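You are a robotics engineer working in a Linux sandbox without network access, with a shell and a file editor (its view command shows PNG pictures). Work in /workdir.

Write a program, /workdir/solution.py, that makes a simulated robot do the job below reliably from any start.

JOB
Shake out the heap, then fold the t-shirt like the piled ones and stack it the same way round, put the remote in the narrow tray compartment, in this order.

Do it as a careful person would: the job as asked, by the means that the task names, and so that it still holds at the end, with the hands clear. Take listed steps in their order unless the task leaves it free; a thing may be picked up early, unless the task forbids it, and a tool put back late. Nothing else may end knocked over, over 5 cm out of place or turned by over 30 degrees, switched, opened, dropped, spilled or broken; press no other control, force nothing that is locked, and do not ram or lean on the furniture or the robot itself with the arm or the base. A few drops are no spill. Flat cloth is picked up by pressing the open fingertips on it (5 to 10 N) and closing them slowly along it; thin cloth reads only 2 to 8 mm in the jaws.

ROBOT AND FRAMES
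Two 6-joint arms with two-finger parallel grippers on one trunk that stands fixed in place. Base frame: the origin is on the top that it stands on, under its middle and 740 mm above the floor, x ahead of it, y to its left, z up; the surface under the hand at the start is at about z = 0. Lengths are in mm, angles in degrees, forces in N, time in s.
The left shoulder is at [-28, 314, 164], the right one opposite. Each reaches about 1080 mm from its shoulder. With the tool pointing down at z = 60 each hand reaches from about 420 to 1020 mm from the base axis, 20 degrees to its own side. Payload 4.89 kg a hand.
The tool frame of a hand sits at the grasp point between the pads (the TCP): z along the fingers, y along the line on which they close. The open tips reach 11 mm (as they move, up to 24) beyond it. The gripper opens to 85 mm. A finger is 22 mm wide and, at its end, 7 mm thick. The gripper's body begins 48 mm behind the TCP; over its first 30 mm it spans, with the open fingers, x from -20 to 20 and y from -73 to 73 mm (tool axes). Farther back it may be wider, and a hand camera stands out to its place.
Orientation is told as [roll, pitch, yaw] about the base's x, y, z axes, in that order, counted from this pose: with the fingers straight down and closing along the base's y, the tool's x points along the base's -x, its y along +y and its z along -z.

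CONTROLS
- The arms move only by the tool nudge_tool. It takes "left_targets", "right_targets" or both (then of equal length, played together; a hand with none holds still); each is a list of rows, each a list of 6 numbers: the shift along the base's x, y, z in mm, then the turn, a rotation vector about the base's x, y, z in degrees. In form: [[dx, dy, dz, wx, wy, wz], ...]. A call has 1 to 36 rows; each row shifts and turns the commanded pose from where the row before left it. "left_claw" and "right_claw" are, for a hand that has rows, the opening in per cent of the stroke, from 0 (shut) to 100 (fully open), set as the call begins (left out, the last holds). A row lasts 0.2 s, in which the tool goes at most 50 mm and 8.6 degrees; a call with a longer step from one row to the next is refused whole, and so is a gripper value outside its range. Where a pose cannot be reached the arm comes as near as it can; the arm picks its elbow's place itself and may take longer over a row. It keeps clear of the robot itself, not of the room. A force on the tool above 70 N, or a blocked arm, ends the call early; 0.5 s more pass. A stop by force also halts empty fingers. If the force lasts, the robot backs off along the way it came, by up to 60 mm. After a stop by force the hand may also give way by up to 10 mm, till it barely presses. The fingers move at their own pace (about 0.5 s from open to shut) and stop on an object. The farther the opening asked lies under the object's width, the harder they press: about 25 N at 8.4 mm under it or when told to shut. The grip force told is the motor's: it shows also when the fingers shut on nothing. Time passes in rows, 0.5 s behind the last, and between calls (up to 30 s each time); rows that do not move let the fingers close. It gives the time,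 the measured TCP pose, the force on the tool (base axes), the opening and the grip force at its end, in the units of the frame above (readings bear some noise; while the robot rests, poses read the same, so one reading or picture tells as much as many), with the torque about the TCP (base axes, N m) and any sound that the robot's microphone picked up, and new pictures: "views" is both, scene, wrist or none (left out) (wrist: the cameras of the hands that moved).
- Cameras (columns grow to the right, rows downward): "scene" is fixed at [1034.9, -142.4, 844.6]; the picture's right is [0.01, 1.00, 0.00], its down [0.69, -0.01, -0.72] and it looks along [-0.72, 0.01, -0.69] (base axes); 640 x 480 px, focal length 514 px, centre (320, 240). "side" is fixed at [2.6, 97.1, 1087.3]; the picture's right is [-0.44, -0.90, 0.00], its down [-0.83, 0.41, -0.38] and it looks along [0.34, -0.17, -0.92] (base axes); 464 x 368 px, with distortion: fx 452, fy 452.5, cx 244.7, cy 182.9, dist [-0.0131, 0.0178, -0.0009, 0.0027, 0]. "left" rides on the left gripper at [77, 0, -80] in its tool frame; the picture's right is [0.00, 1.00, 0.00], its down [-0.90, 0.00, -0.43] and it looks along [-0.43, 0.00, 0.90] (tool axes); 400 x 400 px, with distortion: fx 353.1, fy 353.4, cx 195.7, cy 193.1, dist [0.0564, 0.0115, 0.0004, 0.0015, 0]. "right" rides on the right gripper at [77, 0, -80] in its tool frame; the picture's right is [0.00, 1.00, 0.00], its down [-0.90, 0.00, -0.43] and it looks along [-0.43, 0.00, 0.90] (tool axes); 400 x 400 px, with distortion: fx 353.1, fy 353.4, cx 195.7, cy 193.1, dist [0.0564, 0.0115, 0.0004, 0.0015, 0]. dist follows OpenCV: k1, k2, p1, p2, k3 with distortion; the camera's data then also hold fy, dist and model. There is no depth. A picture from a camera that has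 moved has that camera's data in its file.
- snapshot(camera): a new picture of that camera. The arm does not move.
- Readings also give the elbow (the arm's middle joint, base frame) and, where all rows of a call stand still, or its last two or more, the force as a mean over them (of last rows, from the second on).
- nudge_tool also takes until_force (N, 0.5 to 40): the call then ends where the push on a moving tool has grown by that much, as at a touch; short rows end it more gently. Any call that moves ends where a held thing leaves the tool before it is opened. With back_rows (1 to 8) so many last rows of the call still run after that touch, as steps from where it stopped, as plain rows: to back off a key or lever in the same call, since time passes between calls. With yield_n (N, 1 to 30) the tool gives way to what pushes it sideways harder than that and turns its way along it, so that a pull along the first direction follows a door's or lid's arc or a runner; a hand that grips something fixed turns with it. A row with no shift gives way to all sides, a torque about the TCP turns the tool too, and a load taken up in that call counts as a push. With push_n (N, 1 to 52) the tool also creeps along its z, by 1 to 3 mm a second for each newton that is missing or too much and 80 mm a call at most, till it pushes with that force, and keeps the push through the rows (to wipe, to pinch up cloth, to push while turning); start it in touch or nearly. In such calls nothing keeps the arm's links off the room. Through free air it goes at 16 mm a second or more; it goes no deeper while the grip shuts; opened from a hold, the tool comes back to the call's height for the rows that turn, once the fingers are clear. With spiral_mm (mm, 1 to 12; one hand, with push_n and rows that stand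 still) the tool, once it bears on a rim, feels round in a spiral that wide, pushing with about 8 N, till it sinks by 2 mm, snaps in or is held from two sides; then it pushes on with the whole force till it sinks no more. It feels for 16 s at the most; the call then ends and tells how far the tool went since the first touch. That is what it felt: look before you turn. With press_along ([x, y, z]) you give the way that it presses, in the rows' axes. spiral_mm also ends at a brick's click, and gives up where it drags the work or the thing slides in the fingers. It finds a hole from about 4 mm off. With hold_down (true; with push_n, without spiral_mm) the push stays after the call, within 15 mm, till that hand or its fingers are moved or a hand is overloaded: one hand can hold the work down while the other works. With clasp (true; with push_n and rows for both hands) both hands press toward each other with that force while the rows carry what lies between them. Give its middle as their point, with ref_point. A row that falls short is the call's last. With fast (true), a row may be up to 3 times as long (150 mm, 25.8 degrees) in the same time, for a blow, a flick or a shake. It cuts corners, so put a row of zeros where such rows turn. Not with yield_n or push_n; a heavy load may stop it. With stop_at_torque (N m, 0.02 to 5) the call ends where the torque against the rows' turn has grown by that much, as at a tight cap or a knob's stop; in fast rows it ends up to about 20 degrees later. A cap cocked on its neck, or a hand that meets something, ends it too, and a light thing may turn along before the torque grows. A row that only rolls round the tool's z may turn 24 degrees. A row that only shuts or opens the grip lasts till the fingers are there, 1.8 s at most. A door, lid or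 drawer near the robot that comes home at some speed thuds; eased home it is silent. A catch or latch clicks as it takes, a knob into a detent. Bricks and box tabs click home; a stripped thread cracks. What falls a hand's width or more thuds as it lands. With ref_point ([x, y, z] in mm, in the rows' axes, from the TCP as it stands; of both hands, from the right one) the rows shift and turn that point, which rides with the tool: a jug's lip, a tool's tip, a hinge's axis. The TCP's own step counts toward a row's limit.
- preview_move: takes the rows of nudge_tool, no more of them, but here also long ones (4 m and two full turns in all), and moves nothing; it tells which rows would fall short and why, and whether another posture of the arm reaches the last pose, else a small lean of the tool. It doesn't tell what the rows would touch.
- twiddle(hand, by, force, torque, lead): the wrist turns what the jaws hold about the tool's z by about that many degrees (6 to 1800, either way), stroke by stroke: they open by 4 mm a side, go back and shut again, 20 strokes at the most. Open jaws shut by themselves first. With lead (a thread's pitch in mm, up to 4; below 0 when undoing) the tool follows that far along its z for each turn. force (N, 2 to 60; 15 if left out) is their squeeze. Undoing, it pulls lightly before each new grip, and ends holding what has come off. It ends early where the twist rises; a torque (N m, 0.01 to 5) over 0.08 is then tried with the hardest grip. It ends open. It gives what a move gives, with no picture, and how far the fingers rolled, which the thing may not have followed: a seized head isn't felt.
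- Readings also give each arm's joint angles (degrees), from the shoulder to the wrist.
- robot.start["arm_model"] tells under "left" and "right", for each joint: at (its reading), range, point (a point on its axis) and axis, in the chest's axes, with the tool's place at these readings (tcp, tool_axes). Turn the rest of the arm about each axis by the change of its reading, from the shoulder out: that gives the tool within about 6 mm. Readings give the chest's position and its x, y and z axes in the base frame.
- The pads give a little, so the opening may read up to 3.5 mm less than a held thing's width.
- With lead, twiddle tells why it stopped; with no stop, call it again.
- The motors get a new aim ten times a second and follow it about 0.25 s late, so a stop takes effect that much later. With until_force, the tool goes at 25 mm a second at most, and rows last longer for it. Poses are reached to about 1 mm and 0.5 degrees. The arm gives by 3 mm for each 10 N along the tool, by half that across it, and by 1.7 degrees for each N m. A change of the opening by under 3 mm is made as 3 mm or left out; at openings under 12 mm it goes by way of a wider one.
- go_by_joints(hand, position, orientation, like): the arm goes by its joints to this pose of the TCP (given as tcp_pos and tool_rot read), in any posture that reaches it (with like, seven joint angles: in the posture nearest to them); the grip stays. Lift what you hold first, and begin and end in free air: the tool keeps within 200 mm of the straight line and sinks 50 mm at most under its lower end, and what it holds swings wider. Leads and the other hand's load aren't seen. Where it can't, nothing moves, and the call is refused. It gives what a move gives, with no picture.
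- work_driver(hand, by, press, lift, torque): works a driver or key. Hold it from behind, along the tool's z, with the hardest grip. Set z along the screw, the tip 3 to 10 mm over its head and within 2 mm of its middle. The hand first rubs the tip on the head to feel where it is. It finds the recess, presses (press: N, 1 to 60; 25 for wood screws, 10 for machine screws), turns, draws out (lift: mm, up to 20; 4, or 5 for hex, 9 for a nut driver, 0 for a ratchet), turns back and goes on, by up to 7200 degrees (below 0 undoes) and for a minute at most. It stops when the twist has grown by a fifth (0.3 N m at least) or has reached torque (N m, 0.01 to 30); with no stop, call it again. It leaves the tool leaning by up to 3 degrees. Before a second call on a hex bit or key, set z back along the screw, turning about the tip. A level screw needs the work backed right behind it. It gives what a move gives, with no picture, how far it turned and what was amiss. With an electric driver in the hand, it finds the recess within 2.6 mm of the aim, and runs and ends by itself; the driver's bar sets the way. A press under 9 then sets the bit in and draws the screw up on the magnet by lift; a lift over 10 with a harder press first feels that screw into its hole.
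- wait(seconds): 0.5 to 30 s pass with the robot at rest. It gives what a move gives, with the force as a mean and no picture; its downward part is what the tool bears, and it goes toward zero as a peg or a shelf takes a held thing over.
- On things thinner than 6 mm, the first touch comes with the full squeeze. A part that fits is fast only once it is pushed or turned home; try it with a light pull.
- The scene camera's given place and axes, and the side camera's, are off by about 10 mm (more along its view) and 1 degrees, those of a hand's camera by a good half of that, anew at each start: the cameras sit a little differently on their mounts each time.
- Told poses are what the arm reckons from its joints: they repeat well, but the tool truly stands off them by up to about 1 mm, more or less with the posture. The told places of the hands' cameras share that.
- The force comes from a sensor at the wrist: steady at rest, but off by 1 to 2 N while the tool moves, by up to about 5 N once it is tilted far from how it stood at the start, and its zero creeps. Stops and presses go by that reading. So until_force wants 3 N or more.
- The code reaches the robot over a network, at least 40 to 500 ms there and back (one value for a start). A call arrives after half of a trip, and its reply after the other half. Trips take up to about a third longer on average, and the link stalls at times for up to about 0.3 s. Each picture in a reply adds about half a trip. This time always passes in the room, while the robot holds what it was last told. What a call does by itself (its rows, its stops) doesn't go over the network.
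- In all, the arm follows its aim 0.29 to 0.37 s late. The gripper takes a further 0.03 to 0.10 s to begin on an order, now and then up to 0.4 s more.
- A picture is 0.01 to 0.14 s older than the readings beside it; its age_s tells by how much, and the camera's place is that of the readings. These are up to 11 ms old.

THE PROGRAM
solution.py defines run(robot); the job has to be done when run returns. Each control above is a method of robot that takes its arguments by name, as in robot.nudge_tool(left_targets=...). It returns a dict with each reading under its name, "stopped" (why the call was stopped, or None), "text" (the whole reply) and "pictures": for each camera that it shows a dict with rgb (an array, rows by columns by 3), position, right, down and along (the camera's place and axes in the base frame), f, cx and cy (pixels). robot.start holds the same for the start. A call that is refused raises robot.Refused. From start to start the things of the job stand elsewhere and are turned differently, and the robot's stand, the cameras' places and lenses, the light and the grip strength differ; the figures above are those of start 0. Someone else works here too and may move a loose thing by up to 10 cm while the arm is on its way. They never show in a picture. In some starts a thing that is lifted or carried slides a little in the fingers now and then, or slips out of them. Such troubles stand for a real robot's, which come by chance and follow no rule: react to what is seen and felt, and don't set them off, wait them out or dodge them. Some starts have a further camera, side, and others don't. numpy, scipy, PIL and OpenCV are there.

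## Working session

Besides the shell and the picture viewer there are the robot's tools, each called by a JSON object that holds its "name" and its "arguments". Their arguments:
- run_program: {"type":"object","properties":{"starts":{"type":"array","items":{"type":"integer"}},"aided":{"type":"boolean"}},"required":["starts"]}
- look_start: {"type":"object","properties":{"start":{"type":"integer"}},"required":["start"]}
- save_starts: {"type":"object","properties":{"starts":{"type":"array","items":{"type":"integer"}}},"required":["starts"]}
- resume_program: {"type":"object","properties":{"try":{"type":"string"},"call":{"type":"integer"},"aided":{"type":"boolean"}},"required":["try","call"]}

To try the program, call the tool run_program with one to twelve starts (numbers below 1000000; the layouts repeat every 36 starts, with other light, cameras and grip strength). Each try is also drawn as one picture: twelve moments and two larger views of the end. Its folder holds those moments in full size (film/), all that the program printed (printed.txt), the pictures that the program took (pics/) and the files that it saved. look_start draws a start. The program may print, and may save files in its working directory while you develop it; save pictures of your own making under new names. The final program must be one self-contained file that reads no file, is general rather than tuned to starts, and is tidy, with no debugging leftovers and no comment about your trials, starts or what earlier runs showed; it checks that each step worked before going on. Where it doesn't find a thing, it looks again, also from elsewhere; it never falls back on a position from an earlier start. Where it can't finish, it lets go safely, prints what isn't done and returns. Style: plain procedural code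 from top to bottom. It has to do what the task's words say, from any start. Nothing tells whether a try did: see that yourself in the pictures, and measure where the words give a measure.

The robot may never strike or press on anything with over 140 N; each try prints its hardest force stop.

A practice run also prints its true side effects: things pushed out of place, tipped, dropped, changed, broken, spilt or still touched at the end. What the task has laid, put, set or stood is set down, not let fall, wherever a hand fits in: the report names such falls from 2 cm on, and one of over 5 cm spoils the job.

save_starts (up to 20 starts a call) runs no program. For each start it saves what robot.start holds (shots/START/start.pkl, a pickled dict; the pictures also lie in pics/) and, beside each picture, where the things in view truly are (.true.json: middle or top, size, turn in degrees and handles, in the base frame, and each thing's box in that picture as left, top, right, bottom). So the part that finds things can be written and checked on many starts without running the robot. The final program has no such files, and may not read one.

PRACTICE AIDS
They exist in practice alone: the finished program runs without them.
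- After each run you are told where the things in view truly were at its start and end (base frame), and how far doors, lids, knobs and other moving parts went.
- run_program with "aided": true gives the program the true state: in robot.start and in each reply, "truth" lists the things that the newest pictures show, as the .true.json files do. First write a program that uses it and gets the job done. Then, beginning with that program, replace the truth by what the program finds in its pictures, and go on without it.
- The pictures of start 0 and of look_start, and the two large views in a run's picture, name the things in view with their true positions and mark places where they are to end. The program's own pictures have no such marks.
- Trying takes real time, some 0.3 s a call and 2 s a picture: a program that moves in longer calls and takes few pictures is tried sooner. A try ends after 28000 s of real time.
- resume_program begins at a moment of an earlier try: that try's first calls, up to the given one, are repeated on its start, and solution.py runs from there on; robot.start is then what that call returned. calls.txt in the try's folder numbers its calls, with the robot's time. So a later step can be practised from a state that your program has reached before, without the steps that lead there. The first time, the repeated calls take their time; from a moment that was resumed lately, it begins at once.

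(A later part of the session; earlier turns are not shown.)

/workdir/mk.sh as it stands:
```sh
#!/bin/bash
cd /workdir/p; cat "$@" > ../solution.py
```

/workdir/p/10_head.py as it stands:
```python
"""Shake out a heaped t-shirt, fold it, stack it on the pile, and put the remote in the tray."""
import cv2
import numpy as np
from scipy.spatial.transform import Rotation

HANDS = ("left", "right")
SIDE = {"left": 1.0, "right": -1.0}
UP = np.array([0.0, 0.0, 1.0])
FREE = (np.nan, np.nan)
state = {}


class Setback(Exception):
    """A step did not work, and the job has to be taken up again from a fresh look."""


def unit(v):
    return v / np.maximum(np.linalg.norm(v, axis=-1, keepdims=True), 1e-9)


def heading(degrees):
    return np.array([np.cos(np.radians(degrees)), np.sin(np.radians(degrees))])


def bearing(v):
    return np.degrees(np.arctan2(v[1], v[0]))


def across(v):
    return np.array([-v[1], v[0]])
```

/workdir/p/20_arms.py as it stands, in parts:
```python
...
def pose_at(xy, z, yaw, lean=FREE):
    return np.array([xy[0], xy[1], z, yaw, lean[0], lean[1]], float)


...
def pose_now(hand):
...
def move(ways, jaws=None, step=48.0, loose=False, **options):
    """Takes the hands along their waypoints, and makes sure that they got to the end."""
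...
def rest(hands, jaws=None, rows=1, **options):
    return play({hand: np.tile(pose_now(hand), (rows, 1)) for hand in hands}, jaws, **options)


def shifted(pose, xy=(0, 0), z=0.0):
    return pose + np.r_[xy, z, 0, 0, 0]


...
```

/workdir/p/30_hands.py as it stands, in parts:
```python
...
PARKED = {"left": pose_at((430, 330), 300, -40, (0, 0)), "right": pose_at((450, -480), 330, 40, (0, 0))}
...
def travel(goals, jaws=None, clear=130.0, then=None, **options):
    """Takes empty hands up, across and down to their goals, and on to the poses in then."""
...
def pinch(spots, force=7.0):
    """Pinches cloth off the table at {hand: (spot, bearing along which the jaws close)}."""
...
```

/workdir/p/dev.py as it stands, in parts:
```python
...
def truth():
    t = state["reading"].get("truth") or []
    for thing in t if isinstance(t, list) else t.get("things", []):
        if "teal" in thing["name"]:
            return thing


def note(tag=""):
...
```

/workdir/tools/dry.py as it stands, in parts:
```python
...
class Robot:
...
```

```bash
cd /workdir && cat p/30_hands.py p/dev.py p/e8.py; cat tools/geo.py tools/dry.py /tmp/d.py; cat tools/last.sh tools/mont.py
```

```text
# ---------------------------------------------------------------- the hands

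PINCH_OPENING = 36.0
PARKED = {"left": pose_at((430, 330), 300, -40, (0, 0)), "right": pose_at((450, -480), 330, 40, (0, 0))}


def tip_reach(width):
    """How far the fingertips stand beyond the TCP at this opening."""
    return np.sqrt(57.0 ** 2 - (width / 2 - 6) ** 2) - 32.7


def travel(goals, jaws=None, clear=130.0, then=None, **options):
    """Takes empty hands up, across and down to their goals, and on to the poses in then."""
    ways = {}
    for hand, goal in goals.items():
        here = pose_now(hand)
        ways[hand] = [pose_at(here, max(clear, here[2]), here[3]), pose_at(goal, max(clear, goal[2]), goal[3]), goal]
        if goal[2] >= clear:
            ways[hand][1] = goal
        ways[hand] += [then[hand]] if then else []
    return move(ways, jaws, loose=True, **options)


def pinch_options(hand, spot, closing, liked_yaw=None):
    """Poses that set the open fingertips on the table at the spot, closing along that bearing."""
    poses, costs = [], []
    yaw_now = pose_now(hand)[3]
    for twist in (0, -15, 15):
        side = heading(closing + twist + 90)
        for tilt in (0, -12, 12, -24, 24, -35, 35, -45, 45):
            sine, cosine = np.sin(np.radians(tilt)), np.cos(np.radians(tilt))
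            xy = spot + side * (tip_reach(PINCH_OPENING) * sine - 6 * np.sign(tilt))
            z = tip_reach(PINCH_OPENING) * cosine + 11 * abs(sine)
            for turn in (-360, -180, 0, 180):
                yaw = (closing + 90) % 180 + twist + turn
                poses.append(pose_at(xy, z, yaw, side * tilt))
                turning = abs(yaw - yaw_now) / 180 if liked_yaw is None else ((yaw - liked_yaw) / 70) ** 2
                costs.append(tilt ** 2 / 300 + twist ** 2 / 100 + turning)
    return np.array(poses), np.array(costs)


def press_down(goals, force=7.0):
    """Lowers the fingertips until each hand presses on the cloth or is at its goal."""
    pending = dict(goals)
    for _ in goals:
        paths = {hand: np.linspace(pose_now(hand), goal, 5)[1:] for hand, goal in pending.items()}
        stopped = play(paths, until_force=force)["stopped"] or ""
        pending = {hand: goal for hand, goal in pending.items() if hand not in stopped}
        if not stopped or not pending:
            break


def pinch(spots, force=7.0):
    """Pinches cloth off the table at {hand: (spot, bearing along which the jaws close)}."""
    goals, _ = best_poses({hand: pinch_options(hand, *spot) for hand, spot in spots.items()})
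    travel({hand: shifted(goal, z=60) for hand, goal in goals.items()}, dict.fromkeys(goals, PINCH_OPENING),
           then={hand: shifted(goal, z=11) for hand, goal in goals.items()})
    press_down({hand: shifted(goal, z=-1) for hand, goal in goals.items()}, force)
    note("touch")
    rest(goals, dict.fromkeys(goals, 0.0), views="wrist")
    note("shut")
    weak = [hand for hand in goals if state["reading"][hand + "_grip_force"] < 12]
    if weak:
        play({hand: [shifted(pose_now(hand), z=2)] for hand in weak}, dict.fromkeys(weak, 12.0))
        note("eased")
        rest(weak, dict.fromkeys(weak, 0.0))
        note("again")


import time as _time


def truth():
    t = state["reading"].get("truth") or []
    for thing in t if isinstance(t, list) else t.get("things", []):
        if "teal" in thing["name"]:
            return thing


def note(tag=""):
    r = state["reading"]
    w = _time.time() - state.setdefault("wall", _time.time())
    print(tag, "t=%.1f w=%.0f" % (r["t"], w), *["%s %s F=%s o=%.1f g=%.0f" % (h[0], np.round(pose_now(h)).astype(int).tolist(), r[h + "_wrist_force"], r[h + "_opening"], r[h + "_grip_force"]) for h in HANDS], r["stopped"] or "", sep=" | ")
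    t = truth()
    if t and r.get("pictures"):
        print("      own", [[int(v) for v in c] for c in t["own_corners"]], "neck", t["neck"], "open", t["lies_open"], "top", t["top_z"])


def photo(tag, y=-160):
    travel({"left": PARKED["left"], "right": pose_at((420, y), 450, 0, (25, 0))}, {"left": 30, "right": 85}, views="both")
    note(tag)
    return truth()


def pair(centre, z, angle, width, yaws):
    return {h: pose_at(np.array(centre) + SIDE[h] * heading(angle) * width / 2, z, yaws[h] + angle) for h in HANDS}


def carry(stations, **k):
    return move({h: [s[h] for s in stations] for h in HANDS}, **k)


def flip(point, normal, ends=0, lift=0.8):
    ways = {}
    for h in HANDS:
        here = pose_now(h)
        r = (here[:2] - point) @ normal
        ways[h] = [pose_at(here[:2] - normal * r * (1 - np.cos(a)), here[2] + 9 * a / np.pi + max(40, lift * r) * np.sin(a), here[3]) for a in np.radians([50, 95, 140, 180])]
    move(ways, step=36, views="scene"); note("flipped")
    rest(HANDS, dict.fromkeys(HANDS, 20.0))
    move({h: [shifted(pose_now(h), -normal * 22, 12), shifted(pose_now(h), -normal * 30, 60)] for h in HANDS})


def run(robot):
    state.update(robot=robot, reading=robot.start)
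    note("begin")
    pinch({"left": (np.array([197.0, 22]), 3, 90), "right": (np.array([491.0, 13]), 3, 90)})
    width = np.linalg.norm(pose_now("left")[:2] - pose_now("right")[:2]) + 20
    yaws = {h: pose_now(h)[3] - 180 for h in HANDS}
    carry([pair((360, -80), 200, 170, width, yaws), pair((430, -150), 450, 130, width, yaws), pair((470, -150), 470, 90, width, yaws)], views="scene"); note("up")
    base = {h: pose_now(h) for h in HANDS}
    flick = [(50, 50), (50, 50), (-20, -10), (-20, -10)] * 2 + [(0, 0)] * 3
    play({h: np.array([shifted(base[h], (dx, 0), dz) for dx, dz in flick]) for h in HANDS}, fast=True, views="scene"); note("shaken")
    carry([pair((620, -150), 420, 90, width, yaws), pair((560, -150), 330, 90, width, yaws), pair((400, -150), 170, 90, width, yaws), pair((260, -150), 50, 90, width, yaws), pair((205, -150), 30, 90, width, yaws)], views="scene"); note("laid")
    rest(HANDS, dict.fromkeys(HANDS, 22.0))
    move({h: [pose_at(pose_now(h)[:2] + (0, SIDE[h] * 6), 70, pose_now(h)[3])] for h in HANDS})
    t = photo("flat")
    own = np.array(t["own_corners"])[:, :2]
    hem = own[:2][np.argsort(own[:2, 1])]; sleeve = own[2:][np.argsort(own[2:, 1])]
    u = unit(np.array(t["neck"][:2]) - hem.mean(0)); v = across(u); mid = hem.mean(0)
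    for k, s in ((1, 1), (0, -1)):
        spots = [(hem[k] - 3 * u, bearing(v)), (sleeve[k] - 8 * u, bearing(v))]
        best = min(({"left": spots[i], "right": spots[1 - i]} for i in (0, 1)), key=lambda d: best_poses({h: pinch_options(h, *d[h]) for h in HANDS})[1])
        pinch(best)
        flip(mid + s * 93 * v, s * v)
        photo("side")
import numpy as np, cv2, json, pickle
def project(p, P):
    P=np.asarray(P,float); d=P-np.asarray(p['position'],float)
    x=d@np.asarray(p['right'],float); y=d@np.asarray(p['down'],float); z=d@np.asarray(p['along'],float)
    z=np.where(z<1,np.nan,z)
    x=x/z;y=y/z
    if p.get('dist') is not None:
        k1,k2,p1,p2,k3=p['dist']; r2=x*x+y*y; rad=1+k1*r2+k2*r2**2+k3*r2**3
        x,y=x*rad+2*p1*x*y+p2*(r2+2*x*x), y*rad+p1*(r2+2*y*y)+2*p2*x*y
    return np.stack([p['cx']+p['f']*x,p['cy']+p.get('fy',p['f'])*y],-1)
def ortho(p,x0=-300,x1=800,y0=-800,y1=600,z=0,s=1.5,grid=True):
    xs=np.arange(x0,x1,s);ys=np.arange(y0,y1,s)
    X,Y=np.meshgrid(xs,ys,indexing='ij')
    uv=np.nan_to_num(project(p,np.stack([X,Y,X*0+z],-1)),nan=-9).astype(np.float32)
    im=cv2.remap(p['rgb'],uv[...,0],uv[...,1],cv2.INTER_LINEAR)[...,::-1].copy()
    if grid:
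        for x in range(int(np.ceil(x0/100))*100,x1,100):
            r=int((x-x0)/s); im[r]=(im[r]*0.6+100*0.4); cv2.putText(im,str(x),(2,r-2),0,0.4,(0,255,255),1)
        for y in range(int(np.ceil(y0/100))*100,y1,100):
            c=int((y-y0)/s); im[:,c]=(im[:,c]*0.6+100*0.4); cv2.putText(im,str(y),(c+2,im.shape[0]-4),0,0.4,(0,255,255),1)
    return im
def load(png):
    p=json.load(open(png[:-4]+'.json')); p['rgb']=cv2.imread(png)[...,::-1].copy(); return p
"""Kinematic dry run of solution.py: reports unreachable rows and small gaps."""
import sys,pickle,json,os
G={}; exec(open('/workdir/src/base.py').read()+open('/workdir/src/kin.py').read(),G)
import numpy as np
from scipy.spatial.transform import Rotation
class Robot:
    class Refused(Exception): pass
    def __init__(s,start=0,poses=None,truth=None,lim=15):
        d=pickle.load(open(f'/workdir/shots/{start}/start.pkl','rb')); s.d=d; s.lim=lim
        G['S']['arms']=d['arm_model'];G['S']['chest']=np.array(d['chest position'])
        s.q={h:np.array(d[h+'_joint angles'])[G['JOINTS']] for h in('left','right')}
        s.o={'left':85,'right':85}; s.t=0; s.n=0; s.truth=truth
        for h,(p,r) in (poses or {}).items():
            _,_,p0,r0=G['arm_chain'](h,s.q[h]); w=Rotation.from_matrix(r@r0.T).as_rotvec()
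            for i in range(1,11): s.q[h]=G['joints_for'](h,p0+(np.array(p)-p0)*i/10,Rotation.from_rotvec(w*i/10).as_matrix()@r0,s.q[h])
        s.start=s.reply()
    def reply(s):
        r=dict(s.d); r['t']=s.t
        for h,q in s.q.items():
            _,_,p,R=G['arm_chain'](h,q)
            r[h+'_tcp_pos']=p.round(1).tolist(); r[h+'_tool_rot']=Rotation.from_matrix(R@G['DOWN']).as_euler('xyz',degrees=True).round(1).tolist()
            r[h+'_opening']=max(s.o[h],4.0); r[h+'_joint angles']=list(np.insert(q,2,0)); r[h+'_grip_force']=25.0*(s.o[h]==0)
        if s.truth: r['truth']=s.truth
        return r
    def snapshot(s,camera): return s.reply()
    def wait(s,seconds): s.t+=seconds; return s.reply()
    def nudge_tool(s,**a):
        s.n+=1
        rows={h:a[h+'_targets'] for h in s.q if a.get(h+'_targets')}
        cur={h:G['arm_chain'](h,s.q[h])[2:] for h in rows}; worst={}; stopped=None
        for h in rows:
            if a.get(h+'_claw') is not None: s.o[h]=a[h+'_claw']*0.85
        n=len(list(rows.values())[0]); assert 1<=n<=36; k=3 if a.get('fast') else 1
        for i in range(n):
            for h in rows:
                row=np.array(rows[h][i]); assert np.linalg.norm(row[:3])<=50*k and np.linalg.norm(row[3:])<=8.6*k,(s.n,row)
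                cur[h]=(cur[h][0]+row[:3],Rotation.from_rotvec(row[3:],degrees=True).as_matrix()@cur[h][1])
                q=G['joints_for'](h,*cur[h],s.q[h])
                if q is None: worst.setdefault(h+' unreachable',(-99,cur[h][0].round()))
                else: s.q[h]=q
            b={h:G['arm_balls'](h,s.q[h],s.o[h]) for h in s.q}
            g={h+' '+k2:(v,h) for h in rows for k2,v in G['room_gaps'](b[h]).items()}; g['arms']=(G['gap'](b['left'],b['right']),list(rows)[0])
            for k2,(v,h) in g.items():
                if v<s.lim and v<worst.get(k2,(99,))[0]: worst[k2]=(round(float(v)),cur[h][0].round())
            if a.get('until_force') and i>=1: stopped='the force on the tool changed by as much as was asked'; break
        s.t+=0.2*n+0.8
        if worst: print('  !! call',s.n,worst)
        r=s.reply(); r['stopped']=stopped; return r
import sys; sys.path.insert(0,'/workdir/tools')
import dry, numpy as np
G=dry.G
M={}; exec(open('/workdir/solution.py').read(),M)
r=dry.Robot(0,{'left':([450,250,350],G['tool'](-90)),'right':([380,-160,500],G['tool'](0,25))},truth=[{'name':'teal','own_corners':[[200,0,0],[200,-300,0],[510,70,0],[510,-370,0]],'neck':[570,-150,0],'lies_open':1,'top_z':1}],lim=25)
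M['run'](r)
#!/bin/bash
# last.sh [cols] [w] [pattern]
d=$(ls -d /workdir/runs/*/ | tail -1); cd $d/pics
python3 /workdir/tools/mont.py /workdir/viz/a.png ${1:-5} ${2:-400} $(ls *.png | grep -v '^000_' | grep -E "${3:-.}" | tail -20)
import sys, numpy as np, cv2
def mont(files, out, cols=3, w=640, labels=None):
    ims=[]
    for i,f in enumerate(files):
        im=cv2.imread(f) if isinstance(f,str) else f
        if im is None: im=np.zeros((10,10,3),np.uint8)
        s=w/im.shape[1]; im=cv2.resize(im,None,fx=s,fy=s,interpolation=cv2.INTER_AREA if s<1 else cv2.INTER_CUBIC)
        t=labels[i] if labels else (f[-28:] if isinstance(f,str) else str(i))
        cv2.putText(im,t,(3,14),0,0.45,(0,0,0),3);cv2.putText(im,t,(3,14),0,0.45,(0,255,255),1)
        ims.append(im)
    h=max(i.shape[0] for i in ims); rows=(len(ims)+cols-1)//cols
    M=np.zeros((rows*h,cols*w,3),np.uint8)
    for k,im in enumerate(ims):
        M[k//cols*h:k//cols*h+im.shape[0],k%cols*w:k%cols*w+im.shape[1]]=im[:,:w]
    cv2.imwrite(out,M)
if __name__=='__main__':
    mont(sys.argv[4:],sys.argv[1],int(sys.argv[2]),int(sys.argv[3]))
```

View /workdir/start0/pics/000_scene.png

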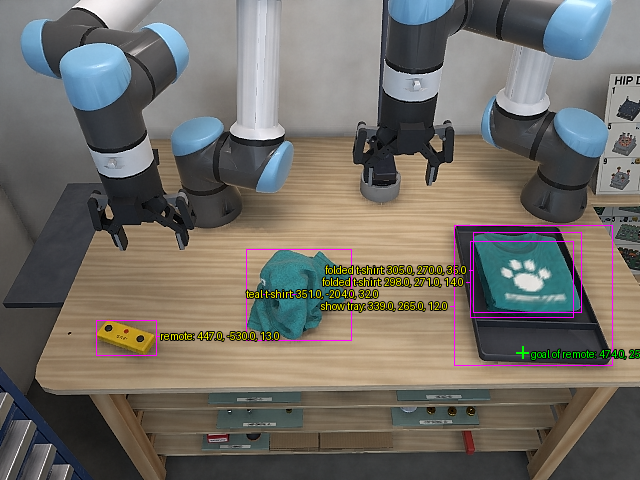

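```bash
cd /workdir && cat runs/010_start0/printed.txt | tail -40; ls runs/010_start0/pics; cat src/e7.py; cat shots/0/pics/000_scene.true.json
```

```text
begin | t=78.9 w=-0 | l [450, 249, 349, -90, 0, 0] F=[-0.1, 0.2, -0.7] o=24.9 g=0 | r [380, -160, 499, 0, 25, 0] F=[-1.1, -0.7, -1.7] o=85.1 g=0 | 
      own [[492, 9, 7], [192, 33, 21], [163, -286, 7], [575, -243, -52]] neck [394.0, -332.0, 2.0] open 0.83 top 27.0
touch | t=89.1 w=38 | l [197, 22, 26, 93, 0, 0] F=[0.0, 0.0, 2.2] o=35.9 g=0 | r [491, 13, 29, 93, 0, 0] F=[-0.9, -0.4, 1.5] o=35.9 g=0 | stopped in row 4 (left hand): the force on the tool changed by as much as was asked; the commanded pose now lies on the row's line, as far along as the tool got
shut | t=90.4 w=52 | l [198, 22, 27, 93, 0, 0] F=[0.7, 0.3, 5.0] o=2.9 g=25 | r [491, 14, 30, 93, 0, 0] F=[-1.9, 0.3, 3.0] o=4.0 g=25 | 
      own [[492, 10, 3], [198, 33, 21], [163, -286, 7], [574, -243, -52]] neck [394.0, -332.0, 2.0] open 0.83 top 27.0
up | t=95.3 w=96 | l [469, 6, 468, 3, 0, 0] F=[-0.7, -3.5, -0.6] o=2.9 g=25 | r [471, -306, 468, 3, 0, 0] F=[0.3, 3.9, -0.4] o=4.0 g=25 | 
      own [[468, -307, 440], [482, 6, 463], [472, 42, 151], [472, -333, 157]] neck [462.0, -191.0, 81.0] open 0.15 top 463.0
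shaken | t=98.4 w=119 | l [469, 6, 468, 3, 0, 0] F=[0.2, -3.2, -0.8] o=2.9 g=25 | r [470, -306, 467, 3, 0, 0] F=[-0.4, 3.3, -0.3] o=4.0 g=24 | 
      own [[468, -306, 439], [482, 6, 464], [503, 20, 146], [529, -317, 166]] neck [494.0, -188.0, 80.0] open 0.15 top 464.0
laid | t=103.3 w=154 | l [206, 4, 31, 3, 0, 0] F=[0.7, -6.3, 2.4] o=2.9 g=24 | r [206, -306, 33, 3, 13, 23] F=[2.2, 6.0, 6.8] o=4.0 g=25 | 
      own [[199, -317, 9], [218, 4, 27], [476, 38, 9], [425, -362, 39]] neck [543.0, -204.0, 2.0] open 0.8 top 39.0
flat | t=109.8 w=187 | l [430, 330, 300, -40, 0, 0] F=[0.2, -0.1, -0.7] o=30.0 g=0 | r [420, -160, 449, 0, 25, 0] F=[-0.7, -0.6, -1.4] o=85.1 g=0 | 
      own [[174, -305, 7], [242, -11, 35], [469, 38, 9], [425, -362, 39]] neck [542.0, -204.0, 2.0] open 0.81 top 39.0
touch | t=116.9 w=210 | l [461, 38, 25, -8, 0, 0] F=[0.4, 0.3, 6.5] o=36.5 g=1 | r [239, -10, 27, -8, 0, 0] F=[0.2, -0.5, 2.9] o=36.5 g=1 | 
shut | t=118.2 w=221 | l [462, 38, 26, -8, 0, 0] F=[-1.0, -1.7, 9.1] o=2.9 g=25 | r [239, -10, 28, -8, 0, 0] F=[-0.1, -0.9, 5.2] o=2.5 g=25 | 
      own [[160, -281, 5], [243, -10, 19], [468, 36, 2], [414, -350, 34]] neck [539.0, -194.0, 2.0] open 0.82 top 34.0
flipped | t=122.3 w=248 | l [424, -230, 31, -8, 0, -1] F=[0.3, 0.3, 1.0] o=2.9 g=25 | r [224, -124, 36, -8, -13, 0] F=[0.2, 1.3, 1.7] o=2.5 g=25 | 
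      own [[160, -281, 4], [230, -124, 29], [429, -231, 7], [414, -350, 34]] neck [540.0, -195.0, 2.0] open 0.61 top 47.0
side | t=129.0 w=271 | l [429, 330, 300, -40, 0, 0] F=[0.5, 0.1, -0.2] o=30.0 g=0 | r [420, -159, 451, 0, 24, 0] F=[-0.9, -0.5, -1.9] o=85.1 g=0 | 
      own [[160, -281, 5], [223, -146, 17], [428, -241, 11], [414, -350, 34]] neck [540.0, -195.0, 2.0] open 0.61 top 53.0
touch | t=139.0 w=294 | l [179, -305, 27, -187, 35, -5] F=[1.2, -1.2, 6.3] o=36.5 g=0 | r [425, -360, 28, 7, 35, 4] F=[-0.7, -0.6, 1.3] o=35.9 g=0 | 
shut | t=140.2 w=303 | l [179, -305, 28, -187, 35, -5] F=[0.7, 1.2, 9.8] o=2.1 g=25 | r [424, -360, 29, 7, 35, 4] F=[-0.8, -0.5, 2.8] o=4.8 g=25 | 
      own [[149, -293, 2], [220, -155, 17], [427, -248, 10], [415, -359, 8]] neck [537.0, -200.0, 2.0] open 0.61 top 53.0
flipped | t=142.8 w=324 | l [194, -193, 34, -188, 13, 0] F=[0.1, -1.5, 2.8] o=2.1 g=24 | r [445, -206, 36, 7, 20, 11] F=[-0.4, -1.1, 0.7] o=4.8 g=25 | 
      own [[167, -189, 17], [220, -155, 17], [427, -245, 11], [442, -208, 14]] neck [538.0, -200.0, 2.0] open 0.45 top 53.0
side | t=150.6 w=355 | l [430, 329, 300, -40, 0, 0] F=[-0.1, 0.0, -0.6] o=30.0 g=0 | r [420, -160, 450, 0, 25, 0] F=[-0.7, -0.6, -1.9] o=85.1 g=0 | 
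      own [[161, -197, 20], [220, -156, 17], [426, -247, 10], [434, -180, 26]] neck [538.0, -200.0, 2.0] open 0.46 top 53.0
044_right.json
044_right.png
044_scene.json
044_scene.png
049_left.json
049_left.png
049_right.json
049_right.png
050_scene.json
050_scene.png
051_scene.json
051_scene.png
052_scene.json
052_scene.png
055_left.json
055_left.png
055_right.json
055_right.png
055_scene.json
055_scene.png
060_left.json
060_left.png
060_right.json
060_right.png
061_scene.json
061_scene.png
064_left.json
064_left.png
064_right.json
064_right.png
064_scene.json
064_scene.png
069_left.json
069_left.png
069_right.json
069_right.png
070_scene.json
070_scene.png
073_left.json
073_left.png
073_right.json
073_right.png
073_scene.json
073_scene.png

def run(robot):
    begin(robot)
    t = tr("begin")
    u = np.array([-0.09, 0.996, 0]); v = np.array([0.996, 0.09, 0]); Z = np.array([0, 0, 1.0])
    A = np.array([264.0, -151, 0]); B = np.array([446.0, -135, 0])
    O = 46
    RL = lean(95, 185, 43); RR = lean(95, 5, 60)
    def off(T):
        s, c = np.sin(np.radians(T)), np.cos(np.radians(T))
        return tip_reach(O) * s - O / 2 * c + 12, tip_reach(O) * c + (O / 2 + 7) * s
    h = off(43), off(60)
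    a0, b0 = A - h[0][0] * v + h[0][1] * Z, B + h[1][0] * v + h[1][1] * Z
    go(claws={"right": O, "left": O}, right=[([480, -250, 330], tool(60, 0)), (b0 + 130 * Z, RR), (b0 + 8 * Z, RR)], left=[([400, 150, 330], tool(0)), (a0 + [30, 30, 130], lean(95, 150, 35)), (a0 + 8 * Z, RL)])
    for hand in ("left", "right"):
        follow({hand: [(pos(hand) - [0, 0, 3 * i], rot(hand)) for i in range(1, 6)]}, until_force=3, views="wrist"); show("touch")
    print("h", h)
    zl, zr = pos("left")[2], pos("right")[2]
    go(step=8, left=(pos("left") + 20 * v, RL), right=(pos("right") - 20 * v, RR), opt=dict(views="wrist")); show("in1")
    go(step=8, left=(pos("left") + 22 * v, RL), right=(pos("right") - 22 * v, RR), opt=dict(views="both")); show("in2")
    still(["left", "right"], 1, claws={"left": 0, "right": 0}, views="wrist"); show("shut")
    d = np.linalg.norm(pos("left") - pos("right")) + 6
    def at(c, ang, z, tilt):
        e = np.array([np.cos(np.radians(ang)), np.sin(np.radians(ang)), 0])
        T = Rotation.from_rotvec(np.radians(tilt) * -e).as_matrix() @ Rotation.from_euler("z", ang - 5, degrees=True).as_matrix()
        c = np.array([c[0], c[1], z])
        return (c - e * d / 2, T @ RL), (c + e * d / 2, T @ RR)
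    def both(W, **k):
        return go(left=[w[0] for w in W], right=[w[1] for w in W], **k)
    c = (A + B) / 2
    both([at(c, 5, 80, 0)], step=35, opt=dict(views="both")); tr("up")
    both([at([430, -110], -30, 290, 0)], step=35, opt=dict(views="scene")); tr("lifted")
    both([at([450, 30], -75, 300, 25), at([330, 200], -92, 300, 45), at([200, 274], -92, 290, 55)], step=40, turn=7, opt=dict(views="scene")); tr("over")
    both([at([215, 273], -92, 255, 55), at([300, 270], -92, 170, 40), at([385, 267], -92, 90, 25), at([412, 266], -92, 75, 15)], step=25, opt=dict(views="both")); tr("down")
    still(["left", "right"], 1, claws={"left": 18, "right": 18})
    go(step=20, left=(pos("left") - 60 * rot("left")[:, 2], None), right=(pos("right") - 60 * rot("right")[:, 2], None))
    go(left=[(pos("left") + [0, 0, 120], None), ([380, 260, 330], tool(0, 25))], right=[(pos("right") + [0, -50, 120], None), ([450, -150, 330], tool(0))])
    still(["left"], 1, claws={"left": 85}, views="both"); tr("end")
    snap("side")
{"time_s": 0.0, "things": [{"name": "teal t-shirt", "centre": [351.0, -204.0, 32.0], "corners": [[455.0, -206.0, 11.0], [301.0, -90.0, 12.0], [242.0, -184.0, 5.0], [424.0, -301.0, 4.0]], "top_z": 108.0, "own_corners": [[436.0, -189.0, 2.0], [359.0, -208.0, 1.0], [303.0, -106.0, 1.0], [408.0, -278.0, 1.0]], "lies_open": 0.2, "neck": [261.0, -177.0, 2.0], "box": [246, 249, 351, 340]}, {"name": "remote", "centre": [447.0, -530.0, 13.0], "size": [110.0, 40.0, 25.0], "yaw": 69.0, "tilt": 0, "foot_top_z": [0.0, 25.0], "box": [96, 320, 156, 355]}, {"name": "narrow tray compartment", "top": [474.0, 258.0, 4.0], "size": [220.0, 70.0], "yaw": 87.0}, {"name": "folded t-shirt", "centre": [305.0, 270.0, 35.0], "size": [189.0, 229.0, 21.0], "yaw": 88.0, "tilt": 0, "foot_top_z":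 [25.0, 46.0], "box": [473, 232, 581, 312]}, {"name": "show tray", "centre": [339.0, 265.0, 12.0], "size": [235.0, 350.0, 24.0], "yaw": 87.0, "tilt": 0, "foot_top_z": [0.0, 24.0], "box": [454, 225, 612, 365]}, {"name": "folded t-shirt", "centre": [298.0, 271.0, 14.0], "size": [189.0, 229.0, 21.0], "yaw": 86.0, "tilt": 0, "foot_top_z": [2.0, 26.0], "box": [470, 241, 573, 317]}]}
```

```bash
cd /workdir && python3 tools/mont.py viz/a.png 3 560 runs/010_start0/pics/055_right.png runs/010_start0/pics/064_right.png runs/010_start0/pics/073_right.png runs/010_start0/pics/055_scene.png runs/010_start0/pics/064_scene.png runs/010_start0/pics/073_scene.png; tail -30 runs/010_start0/calls.txt | cut -c1-200
```

```text
25 72.9 s nudge_tool
26 74.0 s nudge_tool
27 77.6 s nudge_tool
28 78.9 s nudge_tool
29 85.7 s nudge_tool
30 87.3 s nudge_tool
31 89.1 s nudge_tool
32 90.4 s nudge_tool
33 95.3 s nudge_tool
34 98.4 s nudge_tool
35 103.3 s nudge_tool
36 105.4 s nudge_tool
37 106.6 s nudge_tool
38 109.8 s nudge_tool
39 113.7 s nudge_tool
40 115.3 s nudge_tool
41 116.9 s nudge_tool
42 118.2 s nudge_tool
43 122.3 s nudge_tool
44 123.5 s nudge_tool
45 124.8 s nudge_tool
46 129.0 s nudge_tool
47 135.8 s nudge_tool
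48 137.5 s nudge_tool
49 139.0 s nudge_tool
50 140.2 s nudge_tool
51 142.8 s nudge_tool
52 144.0 s nudge_tool
53 145.3 s nudge_tool
54 150.6 s nudge_tool
```

View /workdir/viz/a.png

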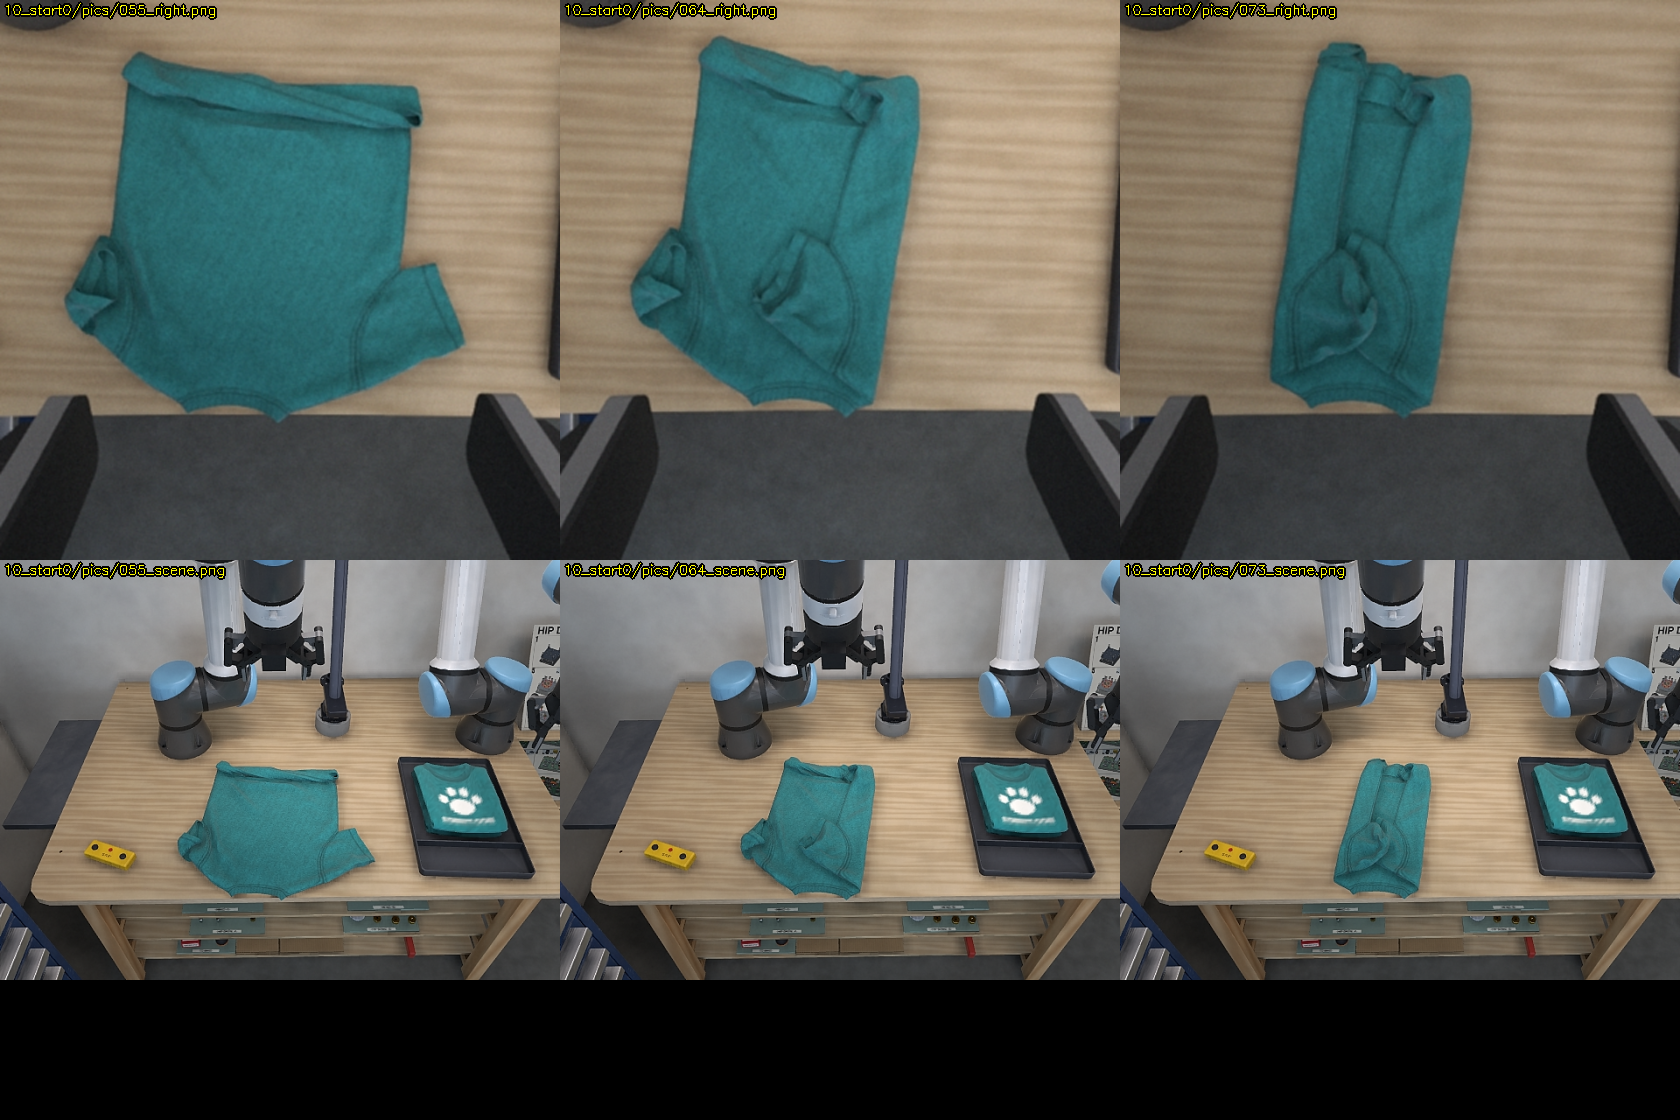

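```bash
cd /workdir && python3 - <<'E'
import re
s=open('p/30_hands.py').read()
i=s.index('    note("touch")')
s=s[:i]+'''    rest(goals, dict.fromkeys(goals, 0.0))
    note("shut")


'''
open('p/30_hands.py','w').write(s)
E
cat > p/e9.py <<'E'
def photo(tag, y=-160):
    travel({"left": PARKED["left"], "right": pose_at((420, y), 450, 0, (25, 0))}, {"left": 30, "right": 85}, views="both")
    note(tag)
    return truth()


def run(robot):
    state.update(robot=robot, reading=robot.start)
    note("begin")
    u = np.array([0.993, -0.12]); v = across(u)
    pinch({"left": (np.array([190.0, -101]), bearing(u)), "right": (np.array([162.0, -224]), bearing(u))})
    collar = np.array([545.0, -201])
    ways = {}
    for h in HANDS:
        here = pose_now(h)
        r = ((collar - here[:2]) @ u - 55) / 2
        ways[h] = [pose_at(here[:2] + u * r * (1 - np.cos(a)), here[2] + 28 * a / np.pi + 0.8 * r * np.sin(a), here[3]) for a in np.radians([40, 70, 100, 130, 155, 180])]
        ways[h][-1][4:] = 35 * u + SIDE[h] * 20 * v
    move(ways, step=36, views="scene"); note("crossed")
    rest(HANDS, dict.fromkeys(HANDS, 22.0))
    move({h: [shifted(pose_now(h), u * 25, 20), shifted(pose_now(h), u * 40, 70)] for h in HANDS})
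    photo("bundle")
E
./mk.sh 10_head.py dev.py 20_arms.py 30_hands.py e9.py; python3 /tmp/d.py
cat > /tmp/t.py <<'E'
import sys; sys.path.insert(0,'/workdir/tools')
import numpy as np
M={}; exec(open('/workdir/solution.py').read(),M)
P=M['pose_at']
for name,x,yl,yr,z in (('table',480,-115,-290,45),('table',480,-60,-240,45),('air',400,90,-90,260),('pile',400,360,180,240),('pile',260,360,180,85),('pile',230,380,200,85),('pile',250,300,120,85)):
  for T in (40,55):
    for h,y,s in (('left',yl,1),('right',yr,-1)):
        ps=np.array([P((x,y),z,s*w,(0,s*T)) for w in (-180,-135,-90,-45,0,45,90,135,180)])
        print(name,x,h,y,T,M['arm_shape'](h,ps)[1].round())
E
python3 /tmp/t.py
```

```text
begin | t=0.0 w=-0 | l [450, 250, 350, -90, 0, 0] F=[0.0, 0.0, 0.0] o=85.0 g=0 | r [380, -160, 500, 0, 25, 0] F=[0.0, 0.0, 0.0] o=85.0 g=0 | 
      own [[200, 0, 0], [200, -300, 0], [510, 70, 0], [510, -370, 0]] neck [570, -150, 0] open 1 top 1
table 480 left -115 40 [  89.   89.   89.   79.   86.   89.   89.   20. -115.]
table 480 right -290 40 [-93.  42.  84.  84.  83.  80.  84.  84.  75.]
table 480 left -115 55 [  70.   70.   70.   70.   70.   70.   70.   11. -124.]
table 480 right -290 55 [-136.   -1.   45.   45.   45.   45.   45.   45.   45.]
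table 480 left -60 40 [ 78.  89.  89.  80.  83.  89.  89.  39. -96.]
table 480 right -240 40 [-68.  67.  89.  89.  81.  82.  89.  89.  50.]
table 480 left -60 55 [  70.   70.   70.   70.   70.   70.   70.   35. -100.]
table 480 right -240 55 [-111.   24.   70.   70.   70.   70.   70.   70.   70.]
air 400 left 90 40 [ 17. 105. 105.  86.  79.  94. 105. 100. -35.]
air 400 right -90 40 [ 17. 105. 105.  86.  79.  94. 105. 100. -35.]
air 400 left 90 55 [-11.  96.  96.  90.  78.  89.  96.  96.  -7.]
air 400 right -90 55 [-11.  96.  96.  90.  78.  89.  96.  96.  -7.]
pile 400 left 360 40 [-146.  -11.  103.  114.   90.   78.   89.  113.  103.]
pile 400 right 180 40 [ 103.  113.   89.   78.   90.  114.  102.  -13. -148.]
pile 400 left 360 55 [-186.  -51.   84.  117.   96.   80.   84.  106.  109.]
pile 400 right 180 55 [ 105.  110.   87.   79.   92.  117.  101.  -26. -161.]
pile 260 left 360 40 [-214.  -79.  -23.  -35.  -32.  -53.  -23.  -35.  -21.]
pile 260 right 180 40 [ 108.  107.   85.   79.   95.  118.   90.  -45. -180.]
pile 260 left 360 55 [-240. -105.  -21.  -36.  -24.  -47.  -21.  -36.  -24.]
pile 260 right 180 55 [ 110.  104.   83.   80.   98.  110.   78.  -57. -192.]
pile 230 left 380 40 [-244. -109.  -44.  -61.  -60.  -44.  -44.  -61.  -60.]
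pile 230 right 200 40 [ 110.  105.   83.   80.   98.  116.   78.  -57. -192.]
pile 230 left 380 55 [-258. -123.  -35.  -53.  -56.  -46.  -40.  -53.  -56.]
pile 230 right 200 55 [ 106.  102.   82.   81.  100.  106.   66.  -69. -204.]
pile 250 left 300 40 [-193.  -58.  -40.  -40.  -56.  -55.  -40.  -40.  -51.]
pile 250 right 120 40 [ 106.  109.   86.   79.   93.  118.  100.  -33. -168.]
pile 250 left 300 55 [-230.  -95.  -44.  -44.  -49.  -65.  -44.  -44.  -49.]
pile 250 right 120 55 [ 108.  107.   85.   79.   95.  110.   92.  -43. -178.]Traceback (most recent call last):
  File "/tmp/d.py", line 6, in <module>
    M['run'](r)
    ~~~~~~~~^^^
  File "<string>", line 344, in run
  File "<string>", line 327, in pinch
  File "<string>", line 292, in travel
  File "<string>", line 252, in move
Setback: the arms have no room for the move
```

```bash
cd /workdir && cat > /tmp/t.py <<'E'
import sys; sys.path.insert(0,'/workdir/tools')
import numpy as np
np.set_printoptions(linewidth=200)
M={}; exec(open('/workdir/solution.py').read(),M)
P=M['pose_at']
def show(h,x,y,z,yaws):
    print(h,x,y,z,'rows lean x -30..60, cols lean y -60..60 (best over yaw',yaws,')')
    for lx in range(-30,61,15):
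        print('%4d'%lx,np.array([M['arm_shape'](h,np.array([P((x,y),z,w,(lx,ly)) for w in yaws]))[1].max() if np.hypot(lx,ly)<70 else -999 for ly in range(-60,61,15)]).round().astype(int))
for x,y in ((250,360),(230,380),(250,300),(300,360)):
    show('left',x,y,80,(0,45,90))
show('left',190,-100,25,(-90,90))
show('right',170,-224,25,(-90,90))
show('right',200,-170,25,(-90,90))
E
python3 /tmp/t.py
```

```text
left 250 360 80 rows lean x -30..60, cols lean y -60..60 (best over yaw (0, 45, 90) )
 -30 [  42  -10  -51 -177  -60  -80  -57  -63  -78]
 -15 [  62   40  -22 -120  -60  -69  -81  -84  -59]
   0 [ 75  78  23 -33 -68 -13 -27 -30 -29]
  15 [78 85 88 55 24 36 16  5  4]
  30 [81 91 97 97 83 66 50 36 33]
  45 [-999   93   98  101   96   84   75   63 -999]
  60 [-999 -999   88   96   98   91   82 -999 -999]
left 230 380 80 rows lean x -30..60, cols lean y -60..60 (best over yaw (0, 45, 90) )
 -30 [  14  -38 -103 -105  -87  -96  -57  -65  -68]
 -15 [  44   12  -84 -162  -93  -65  -78  -89  -62]
   0 [ 54  54 -20 -86 -73 -42 -46 -45 -42]
  15 [63 80 59 12 -5 10 -3 -5 -1]
  30 [79 84 77 73 59 48 37 26 26]
  45 [-999   88   86   81   76   66   56   54 -999]
  60 [-999 -999   88   87   85   81   72 -999 -999]
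left 250 300 80 rows lean x -30..60, cols lean y -60..60 (best over yaw (0, 45, 90) )
 -30 [  60   64   13  -42 -176  -82  -81  -58  -76]
 -15 [  74   79   31  -47 -132  -56  -65  -85  -89]
   0 [ 87  83  60   3 -44 -68 -27 -40 -40]
  15 [ 90  86 103  74  47  26  13  -6 -13]
  30 [ 88  96 102 102  97  70  46  28  17]
  45 [-999   93  101  104  108   86   75   59 -999]
  60 [-999 -999   88   96   98   93   82 -999 -999]
left 300 360 80 rows lean x -30..60, cols lean y -60..60 (best over yaw (0, 45, 90) )
 -30 [ 46   5 -31 -57 -79 -62 -68 -68 -37]
 -15 [ 57  60  31  -7 -68 -27 -11 -14 -10]
   0 [68 80 92 52 13 26 35 25 24]
  15 [ 73  85  96 103  96  91  72  59  54]
  30 [ 78  90  97 102 108 101  95  87  82]
  45 [-999   93   97  101  109  103   97   92 -999]
  60 [-999 -999   88   96   98   96   88 -999 -999]
left 190 -100 25 rows lean x -30..60, cols lean y -60..60 (best over yaw (-90, 90) )
 -30 [ -8  31  54  25   0  11  30  29 -12]
 -15 [ 4 38 65 67 48 55 69 60 14]
   0 [19 46 75 80 83 85 78 63 32]
  15 [39 58 75 85 88 85 75 60 41]
  30 [33 52 66 75 78 75 66 52 33]
  45 [-999   38   52   60   63   60   52   38 -999]
  60 [-999 -999   33   41   44   41   33 -999 -999]
right 170 -224 25 rows lean x -30..60, cols lean y -60..60 (best over yaw (-90, 90) )
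 -30 [-139 -117  -76 -105  -64    7   45   32  -14]
 -15 [ -91  -90  -89 -191  -35   29   70   52   37]
   0 [ -71  -70  -70 -131  -19   55   78   63   44]
  15 [-49 -51 -51  -2  42  85  75  60  41]
  30 [ 2  6 20 48 78 75 66 52 33]
  45 [-999   26   40   60   63   60   52   38 -999]
  60 [-999 -999   33   41   44   41   33 -999 -999]
right 200 -170 25 rows lean x -30..60, cols lean y -60..60 (best over yaw (-90, 90) )
 -30 [-85 -97 -82 -72  -2  64  48  32  16]
 -15 [ -82  -92 -168  -46   22   78   70   52   41]
   0 [ -70 -100  -44    1   60   88   78   63   44]
  15 [-26 -13  12  53  88  85  75  60  41]
  30 [33 47 66 75 78 75 66 52 33]
  45 [-999   38   52   60   63   60   52   38 -999]
  60 [-999 -999   33   41   44   41   33 -999 -999]
```

```bash
cd /workdir && cat > /tmp/t.py <<'E'
import sys; sys.path.insert(0,'/workdir/tools')
import numpy as np, dry
np.set_printoptions(linewidth=200,suppress=True)
G=dry.G
M={}; exec(open('/workdir/solution.py').read(),M)
r=dry.Robot(0,{'left':([450,250,350],G['tool'](-90)),'right':([380,-160,500],G['tool'](0,25))},lim=25)
M['state'].update(robot=r,reading=r.start)
for x in (165,190,215):
  for y in (-110,-150,-190):
    out=[]
    for cl,cr in ((0,0),(90,90),(0,90),(135,45),(0,45)):
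        g,c=M['best_poses']({'left':M['pinch_options']('left',np.array([x,y+72.]),cl),'right':M['pinch_options']('right',np.array([x,y-72.]),cr)})
        out.append('%5.0f/%3.0f L%s R%s'%(c,M['room_for']({h:p[None] for h,p in g.items()})[0],g['left'][4:].round().astype(int),g['right'][4:].round().astype(int)))
    print(x,y,' | '.join(out))
E
python3 /tmp/t.py
```

```text
165 -110     5/ 55 L[ 0 35] R[ 0 12] |     5/ 31 L[0 0] R[12  0] |     1/ 49 L[ 0 12] R[12  0] |     3/ 52 L[17 17] R[-8  8] |     3/ 52 L[ 0 24] R[-8  8]
165 -150     7/ 40 L[ 0 35] R[ 0 12] |     7/ 39 L[0 0] R[35  0] |     5/ 50 L[ 0 12] R[35  0] |     7/ 38 L[17 17] R[-17  17] |     7/ 38 L[ 0 24] R[-17  17]
165 -190     8/ 39 L[ 0 35] R[ 0 24] |     9/ 43 L[0 0] R[45  0] |     8/ 43 L[0 0] R[45  0] |    12/ 48 L[25 25] R[-32  32] |    11/ 48 L[ 0 35] R[-32  32]
190 -110     4/ 44 L[ 0 24] R[0 0] |     5/ 33 L[-12   0] R[12  0] |     1/ 49 L[ 0 12] R[12  0] |     3/ 55 L[17 17] R[-8  8] |     3/ 56 L[ 0 24] R[-8  8]
190 -150     5/ 55 L[ 0 35] R[ 0 12] |     5/ 38 L[-12   0] R[24  0] |     3/ 51 L[ 0 12] R[24  0] |     5/ 52 L[0 0] R[ 21 -12] |     5/ 48 L[0 0] R[ 21 -12]
190 -190     8/ 39 L[ 0 35] R[ 0 24] |     7/ 43 L[-12   0] R[35  0] |     6/ 43 L[ 0 12] R[35  0] |    10/ 35 L[0 0] R[ 30 -17] |    10/ 35 L[0 0] R[ 30 -17]
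215 -110     3/ 46 L[ 0 24] R[0 0] |     5/ 30 L[0 0] R[0 0] |     1/ 48 L[ 0 12] R[0 0] |     2/ 55 L[8 8] R[ 8 -8] |     2/ 49 L[ 0 12] R[ 8 -8]
215 -150     5/ 55 L[ 0 35] R[ 0 12] |     5/ 33 L[-12   0] R[12  0] |     1/ 49 L[ 0 12] R[12  0] |     4/ 46 L[0 0] R[ 17 -17] |     4/ 46 L[0 0] R[ 17 -17]
215 -190     8/ 36 L[ 0 35] R[ 0 12] |     6/ 44 L[-12   0] R[35  0] |     3/ 43 L[ 0 12] R[24  0] |     5/ 50 L[0 0] R[ 21 -12] |     6/ 48 L[0 0] R[ 21 -12]
```

```bash
cd /workdir && cat > /tmp/t.py <<'E'
import sys; sys.path.insert(0,'/workdir/tools')
import numpy as np, dry
np.set_printoptions(linewidth=200,suppress=True)
G=dry.G
M={}; exec(open('/workdir/solution.py').read(),M)
r=dry.Robot(0,{'left':([430,330,300],G['tool'](-40)),'right':([420,-160,450],G['tool'](0,25))},lim=25)
M['state'].update(robot=r,reading=r.start)
old=M['plan']
def plan(*a,**k):
    p=old(*a,**k); room=M['room_for'](p)
    for i in range(len(room)): print(*[p[h][i].round().astype(int) for h in p],room[i].round(),[M['arm_shape'](h,p[h][i])[1][0].round() for h in p])
    return p
M['plan']=plan
M['pinch']({"left": (np.array([190.0, -101]), -7), "right": (np.array([162.0, -224]), -7)})
E
python3 /tmp/t.py 2>&1 | sed 's/np.float64//g'
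```

```text
[430 330 300 -40   0   0] [ 420 -160  450    0   26    0] 79.0 [(87.0), (79.0)]
[410 295 286 -45   0   0] [ 398 -165  423    7   26    0] 79.0 [(87.0), (79.0)]
[390 259 272 -50   0   0] [ 377 -171  397   14   26    0] 71.0 [(71.0), (78.0)]
[370 224 258 -54   0   0] [ 355 -176  370   21   26    0] 59.0 [(59.0), (79.0)]
[350 189 243 -59   0   0] [ 334 -182  343   28   26    0] 53.0 [(53.0), (80.0)]
[330 153 229 -64   0   0] [ 312 -187  317   35   26    0] 55.0 [(55.0), (81.0)]
[310 118 215 -68   0   0] [ 291 -193  290   42   26    0] 62.0 [(62.0), (83.0)]
[291  83 201 -73   0   0] [ 269 -198  263   48   26    0] 74.0 [(74.0), (77.0)]
[271  47 187 -78   0   0] [ 248 -203  237   55   26    0] 59.0 [(86.0), (59.0)]
[257  24 177 -81  -2   4] [ 234 -207  219   60   30    0] 67.0 [(86.0), (67.0)]
[244   0 168 -84  -4   8] [ 219 -211  201   65   35    0] 78.0 [(86.0), (78.0)]
[231 -23 158 -88  -6  11] [ 205 -214  183   69   39    0] 84.0 [(86.0), (90.0)]
[211 -59 144 -92  -3  17] [ 183 -220  157   76   39    0] 64.0 [(87.0), (75.0)]
[191 -94 130 -97   0  23] [ 162 -225  130   83   39    0] 48.0 [(87.0), (53.0)]
[191 -94 121 -97   1  25] [ 162 -225  121   83   31    2] 36.0 [(88.0), (36.0)]
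[191 -94 112 -97   2  27] [ 162 -225  112   83   24    5] 8.0 [(88.0), (8.0)]
[191 -94 103 -97   3  30] [ 162 -225  103   83   16    7] -13.0 [(88.0), (-13.0)]
[191 -94  94 -97   3  32] [ 162 -225   94   83    9   10] -24.0 [(88.0), (-24.0)]
[191 -94  85 -97   4  35] [ 162 -225   85   83    1   12] -25.0 [(88.0), (-25.0)]
[191 -94  61 -97   4  35] [ 162 -225   60   83    1   12] -5.0 [(88.0), (-5.0)]
[191 -94  36 -97   4  35] [ 162 -225   36   83    1   12] 22.0 [(85.0), (22.0)]
Traceback (most recent call last):
  File "/tmp/t.py", line 14, in <module>
    M['pinch']({"left": (np.array([190.0, -101]), -7), "right": (np.array([162.0, -224]), -7)})
    ~~~~~~~~~~^^^^^^^^^^^^^^^^^^^^^^^^^^^^^^^^^^^^^^^^^^^^^^^^^^^^^^^^^^^^^^^^^^^^^^^^^^^^^^^^^
  File "<string>", line 327, in pinch
  File "<string>", line 292, in travel
  File "<string>", line 252, in move
Setback: the arms have no room for the move
```

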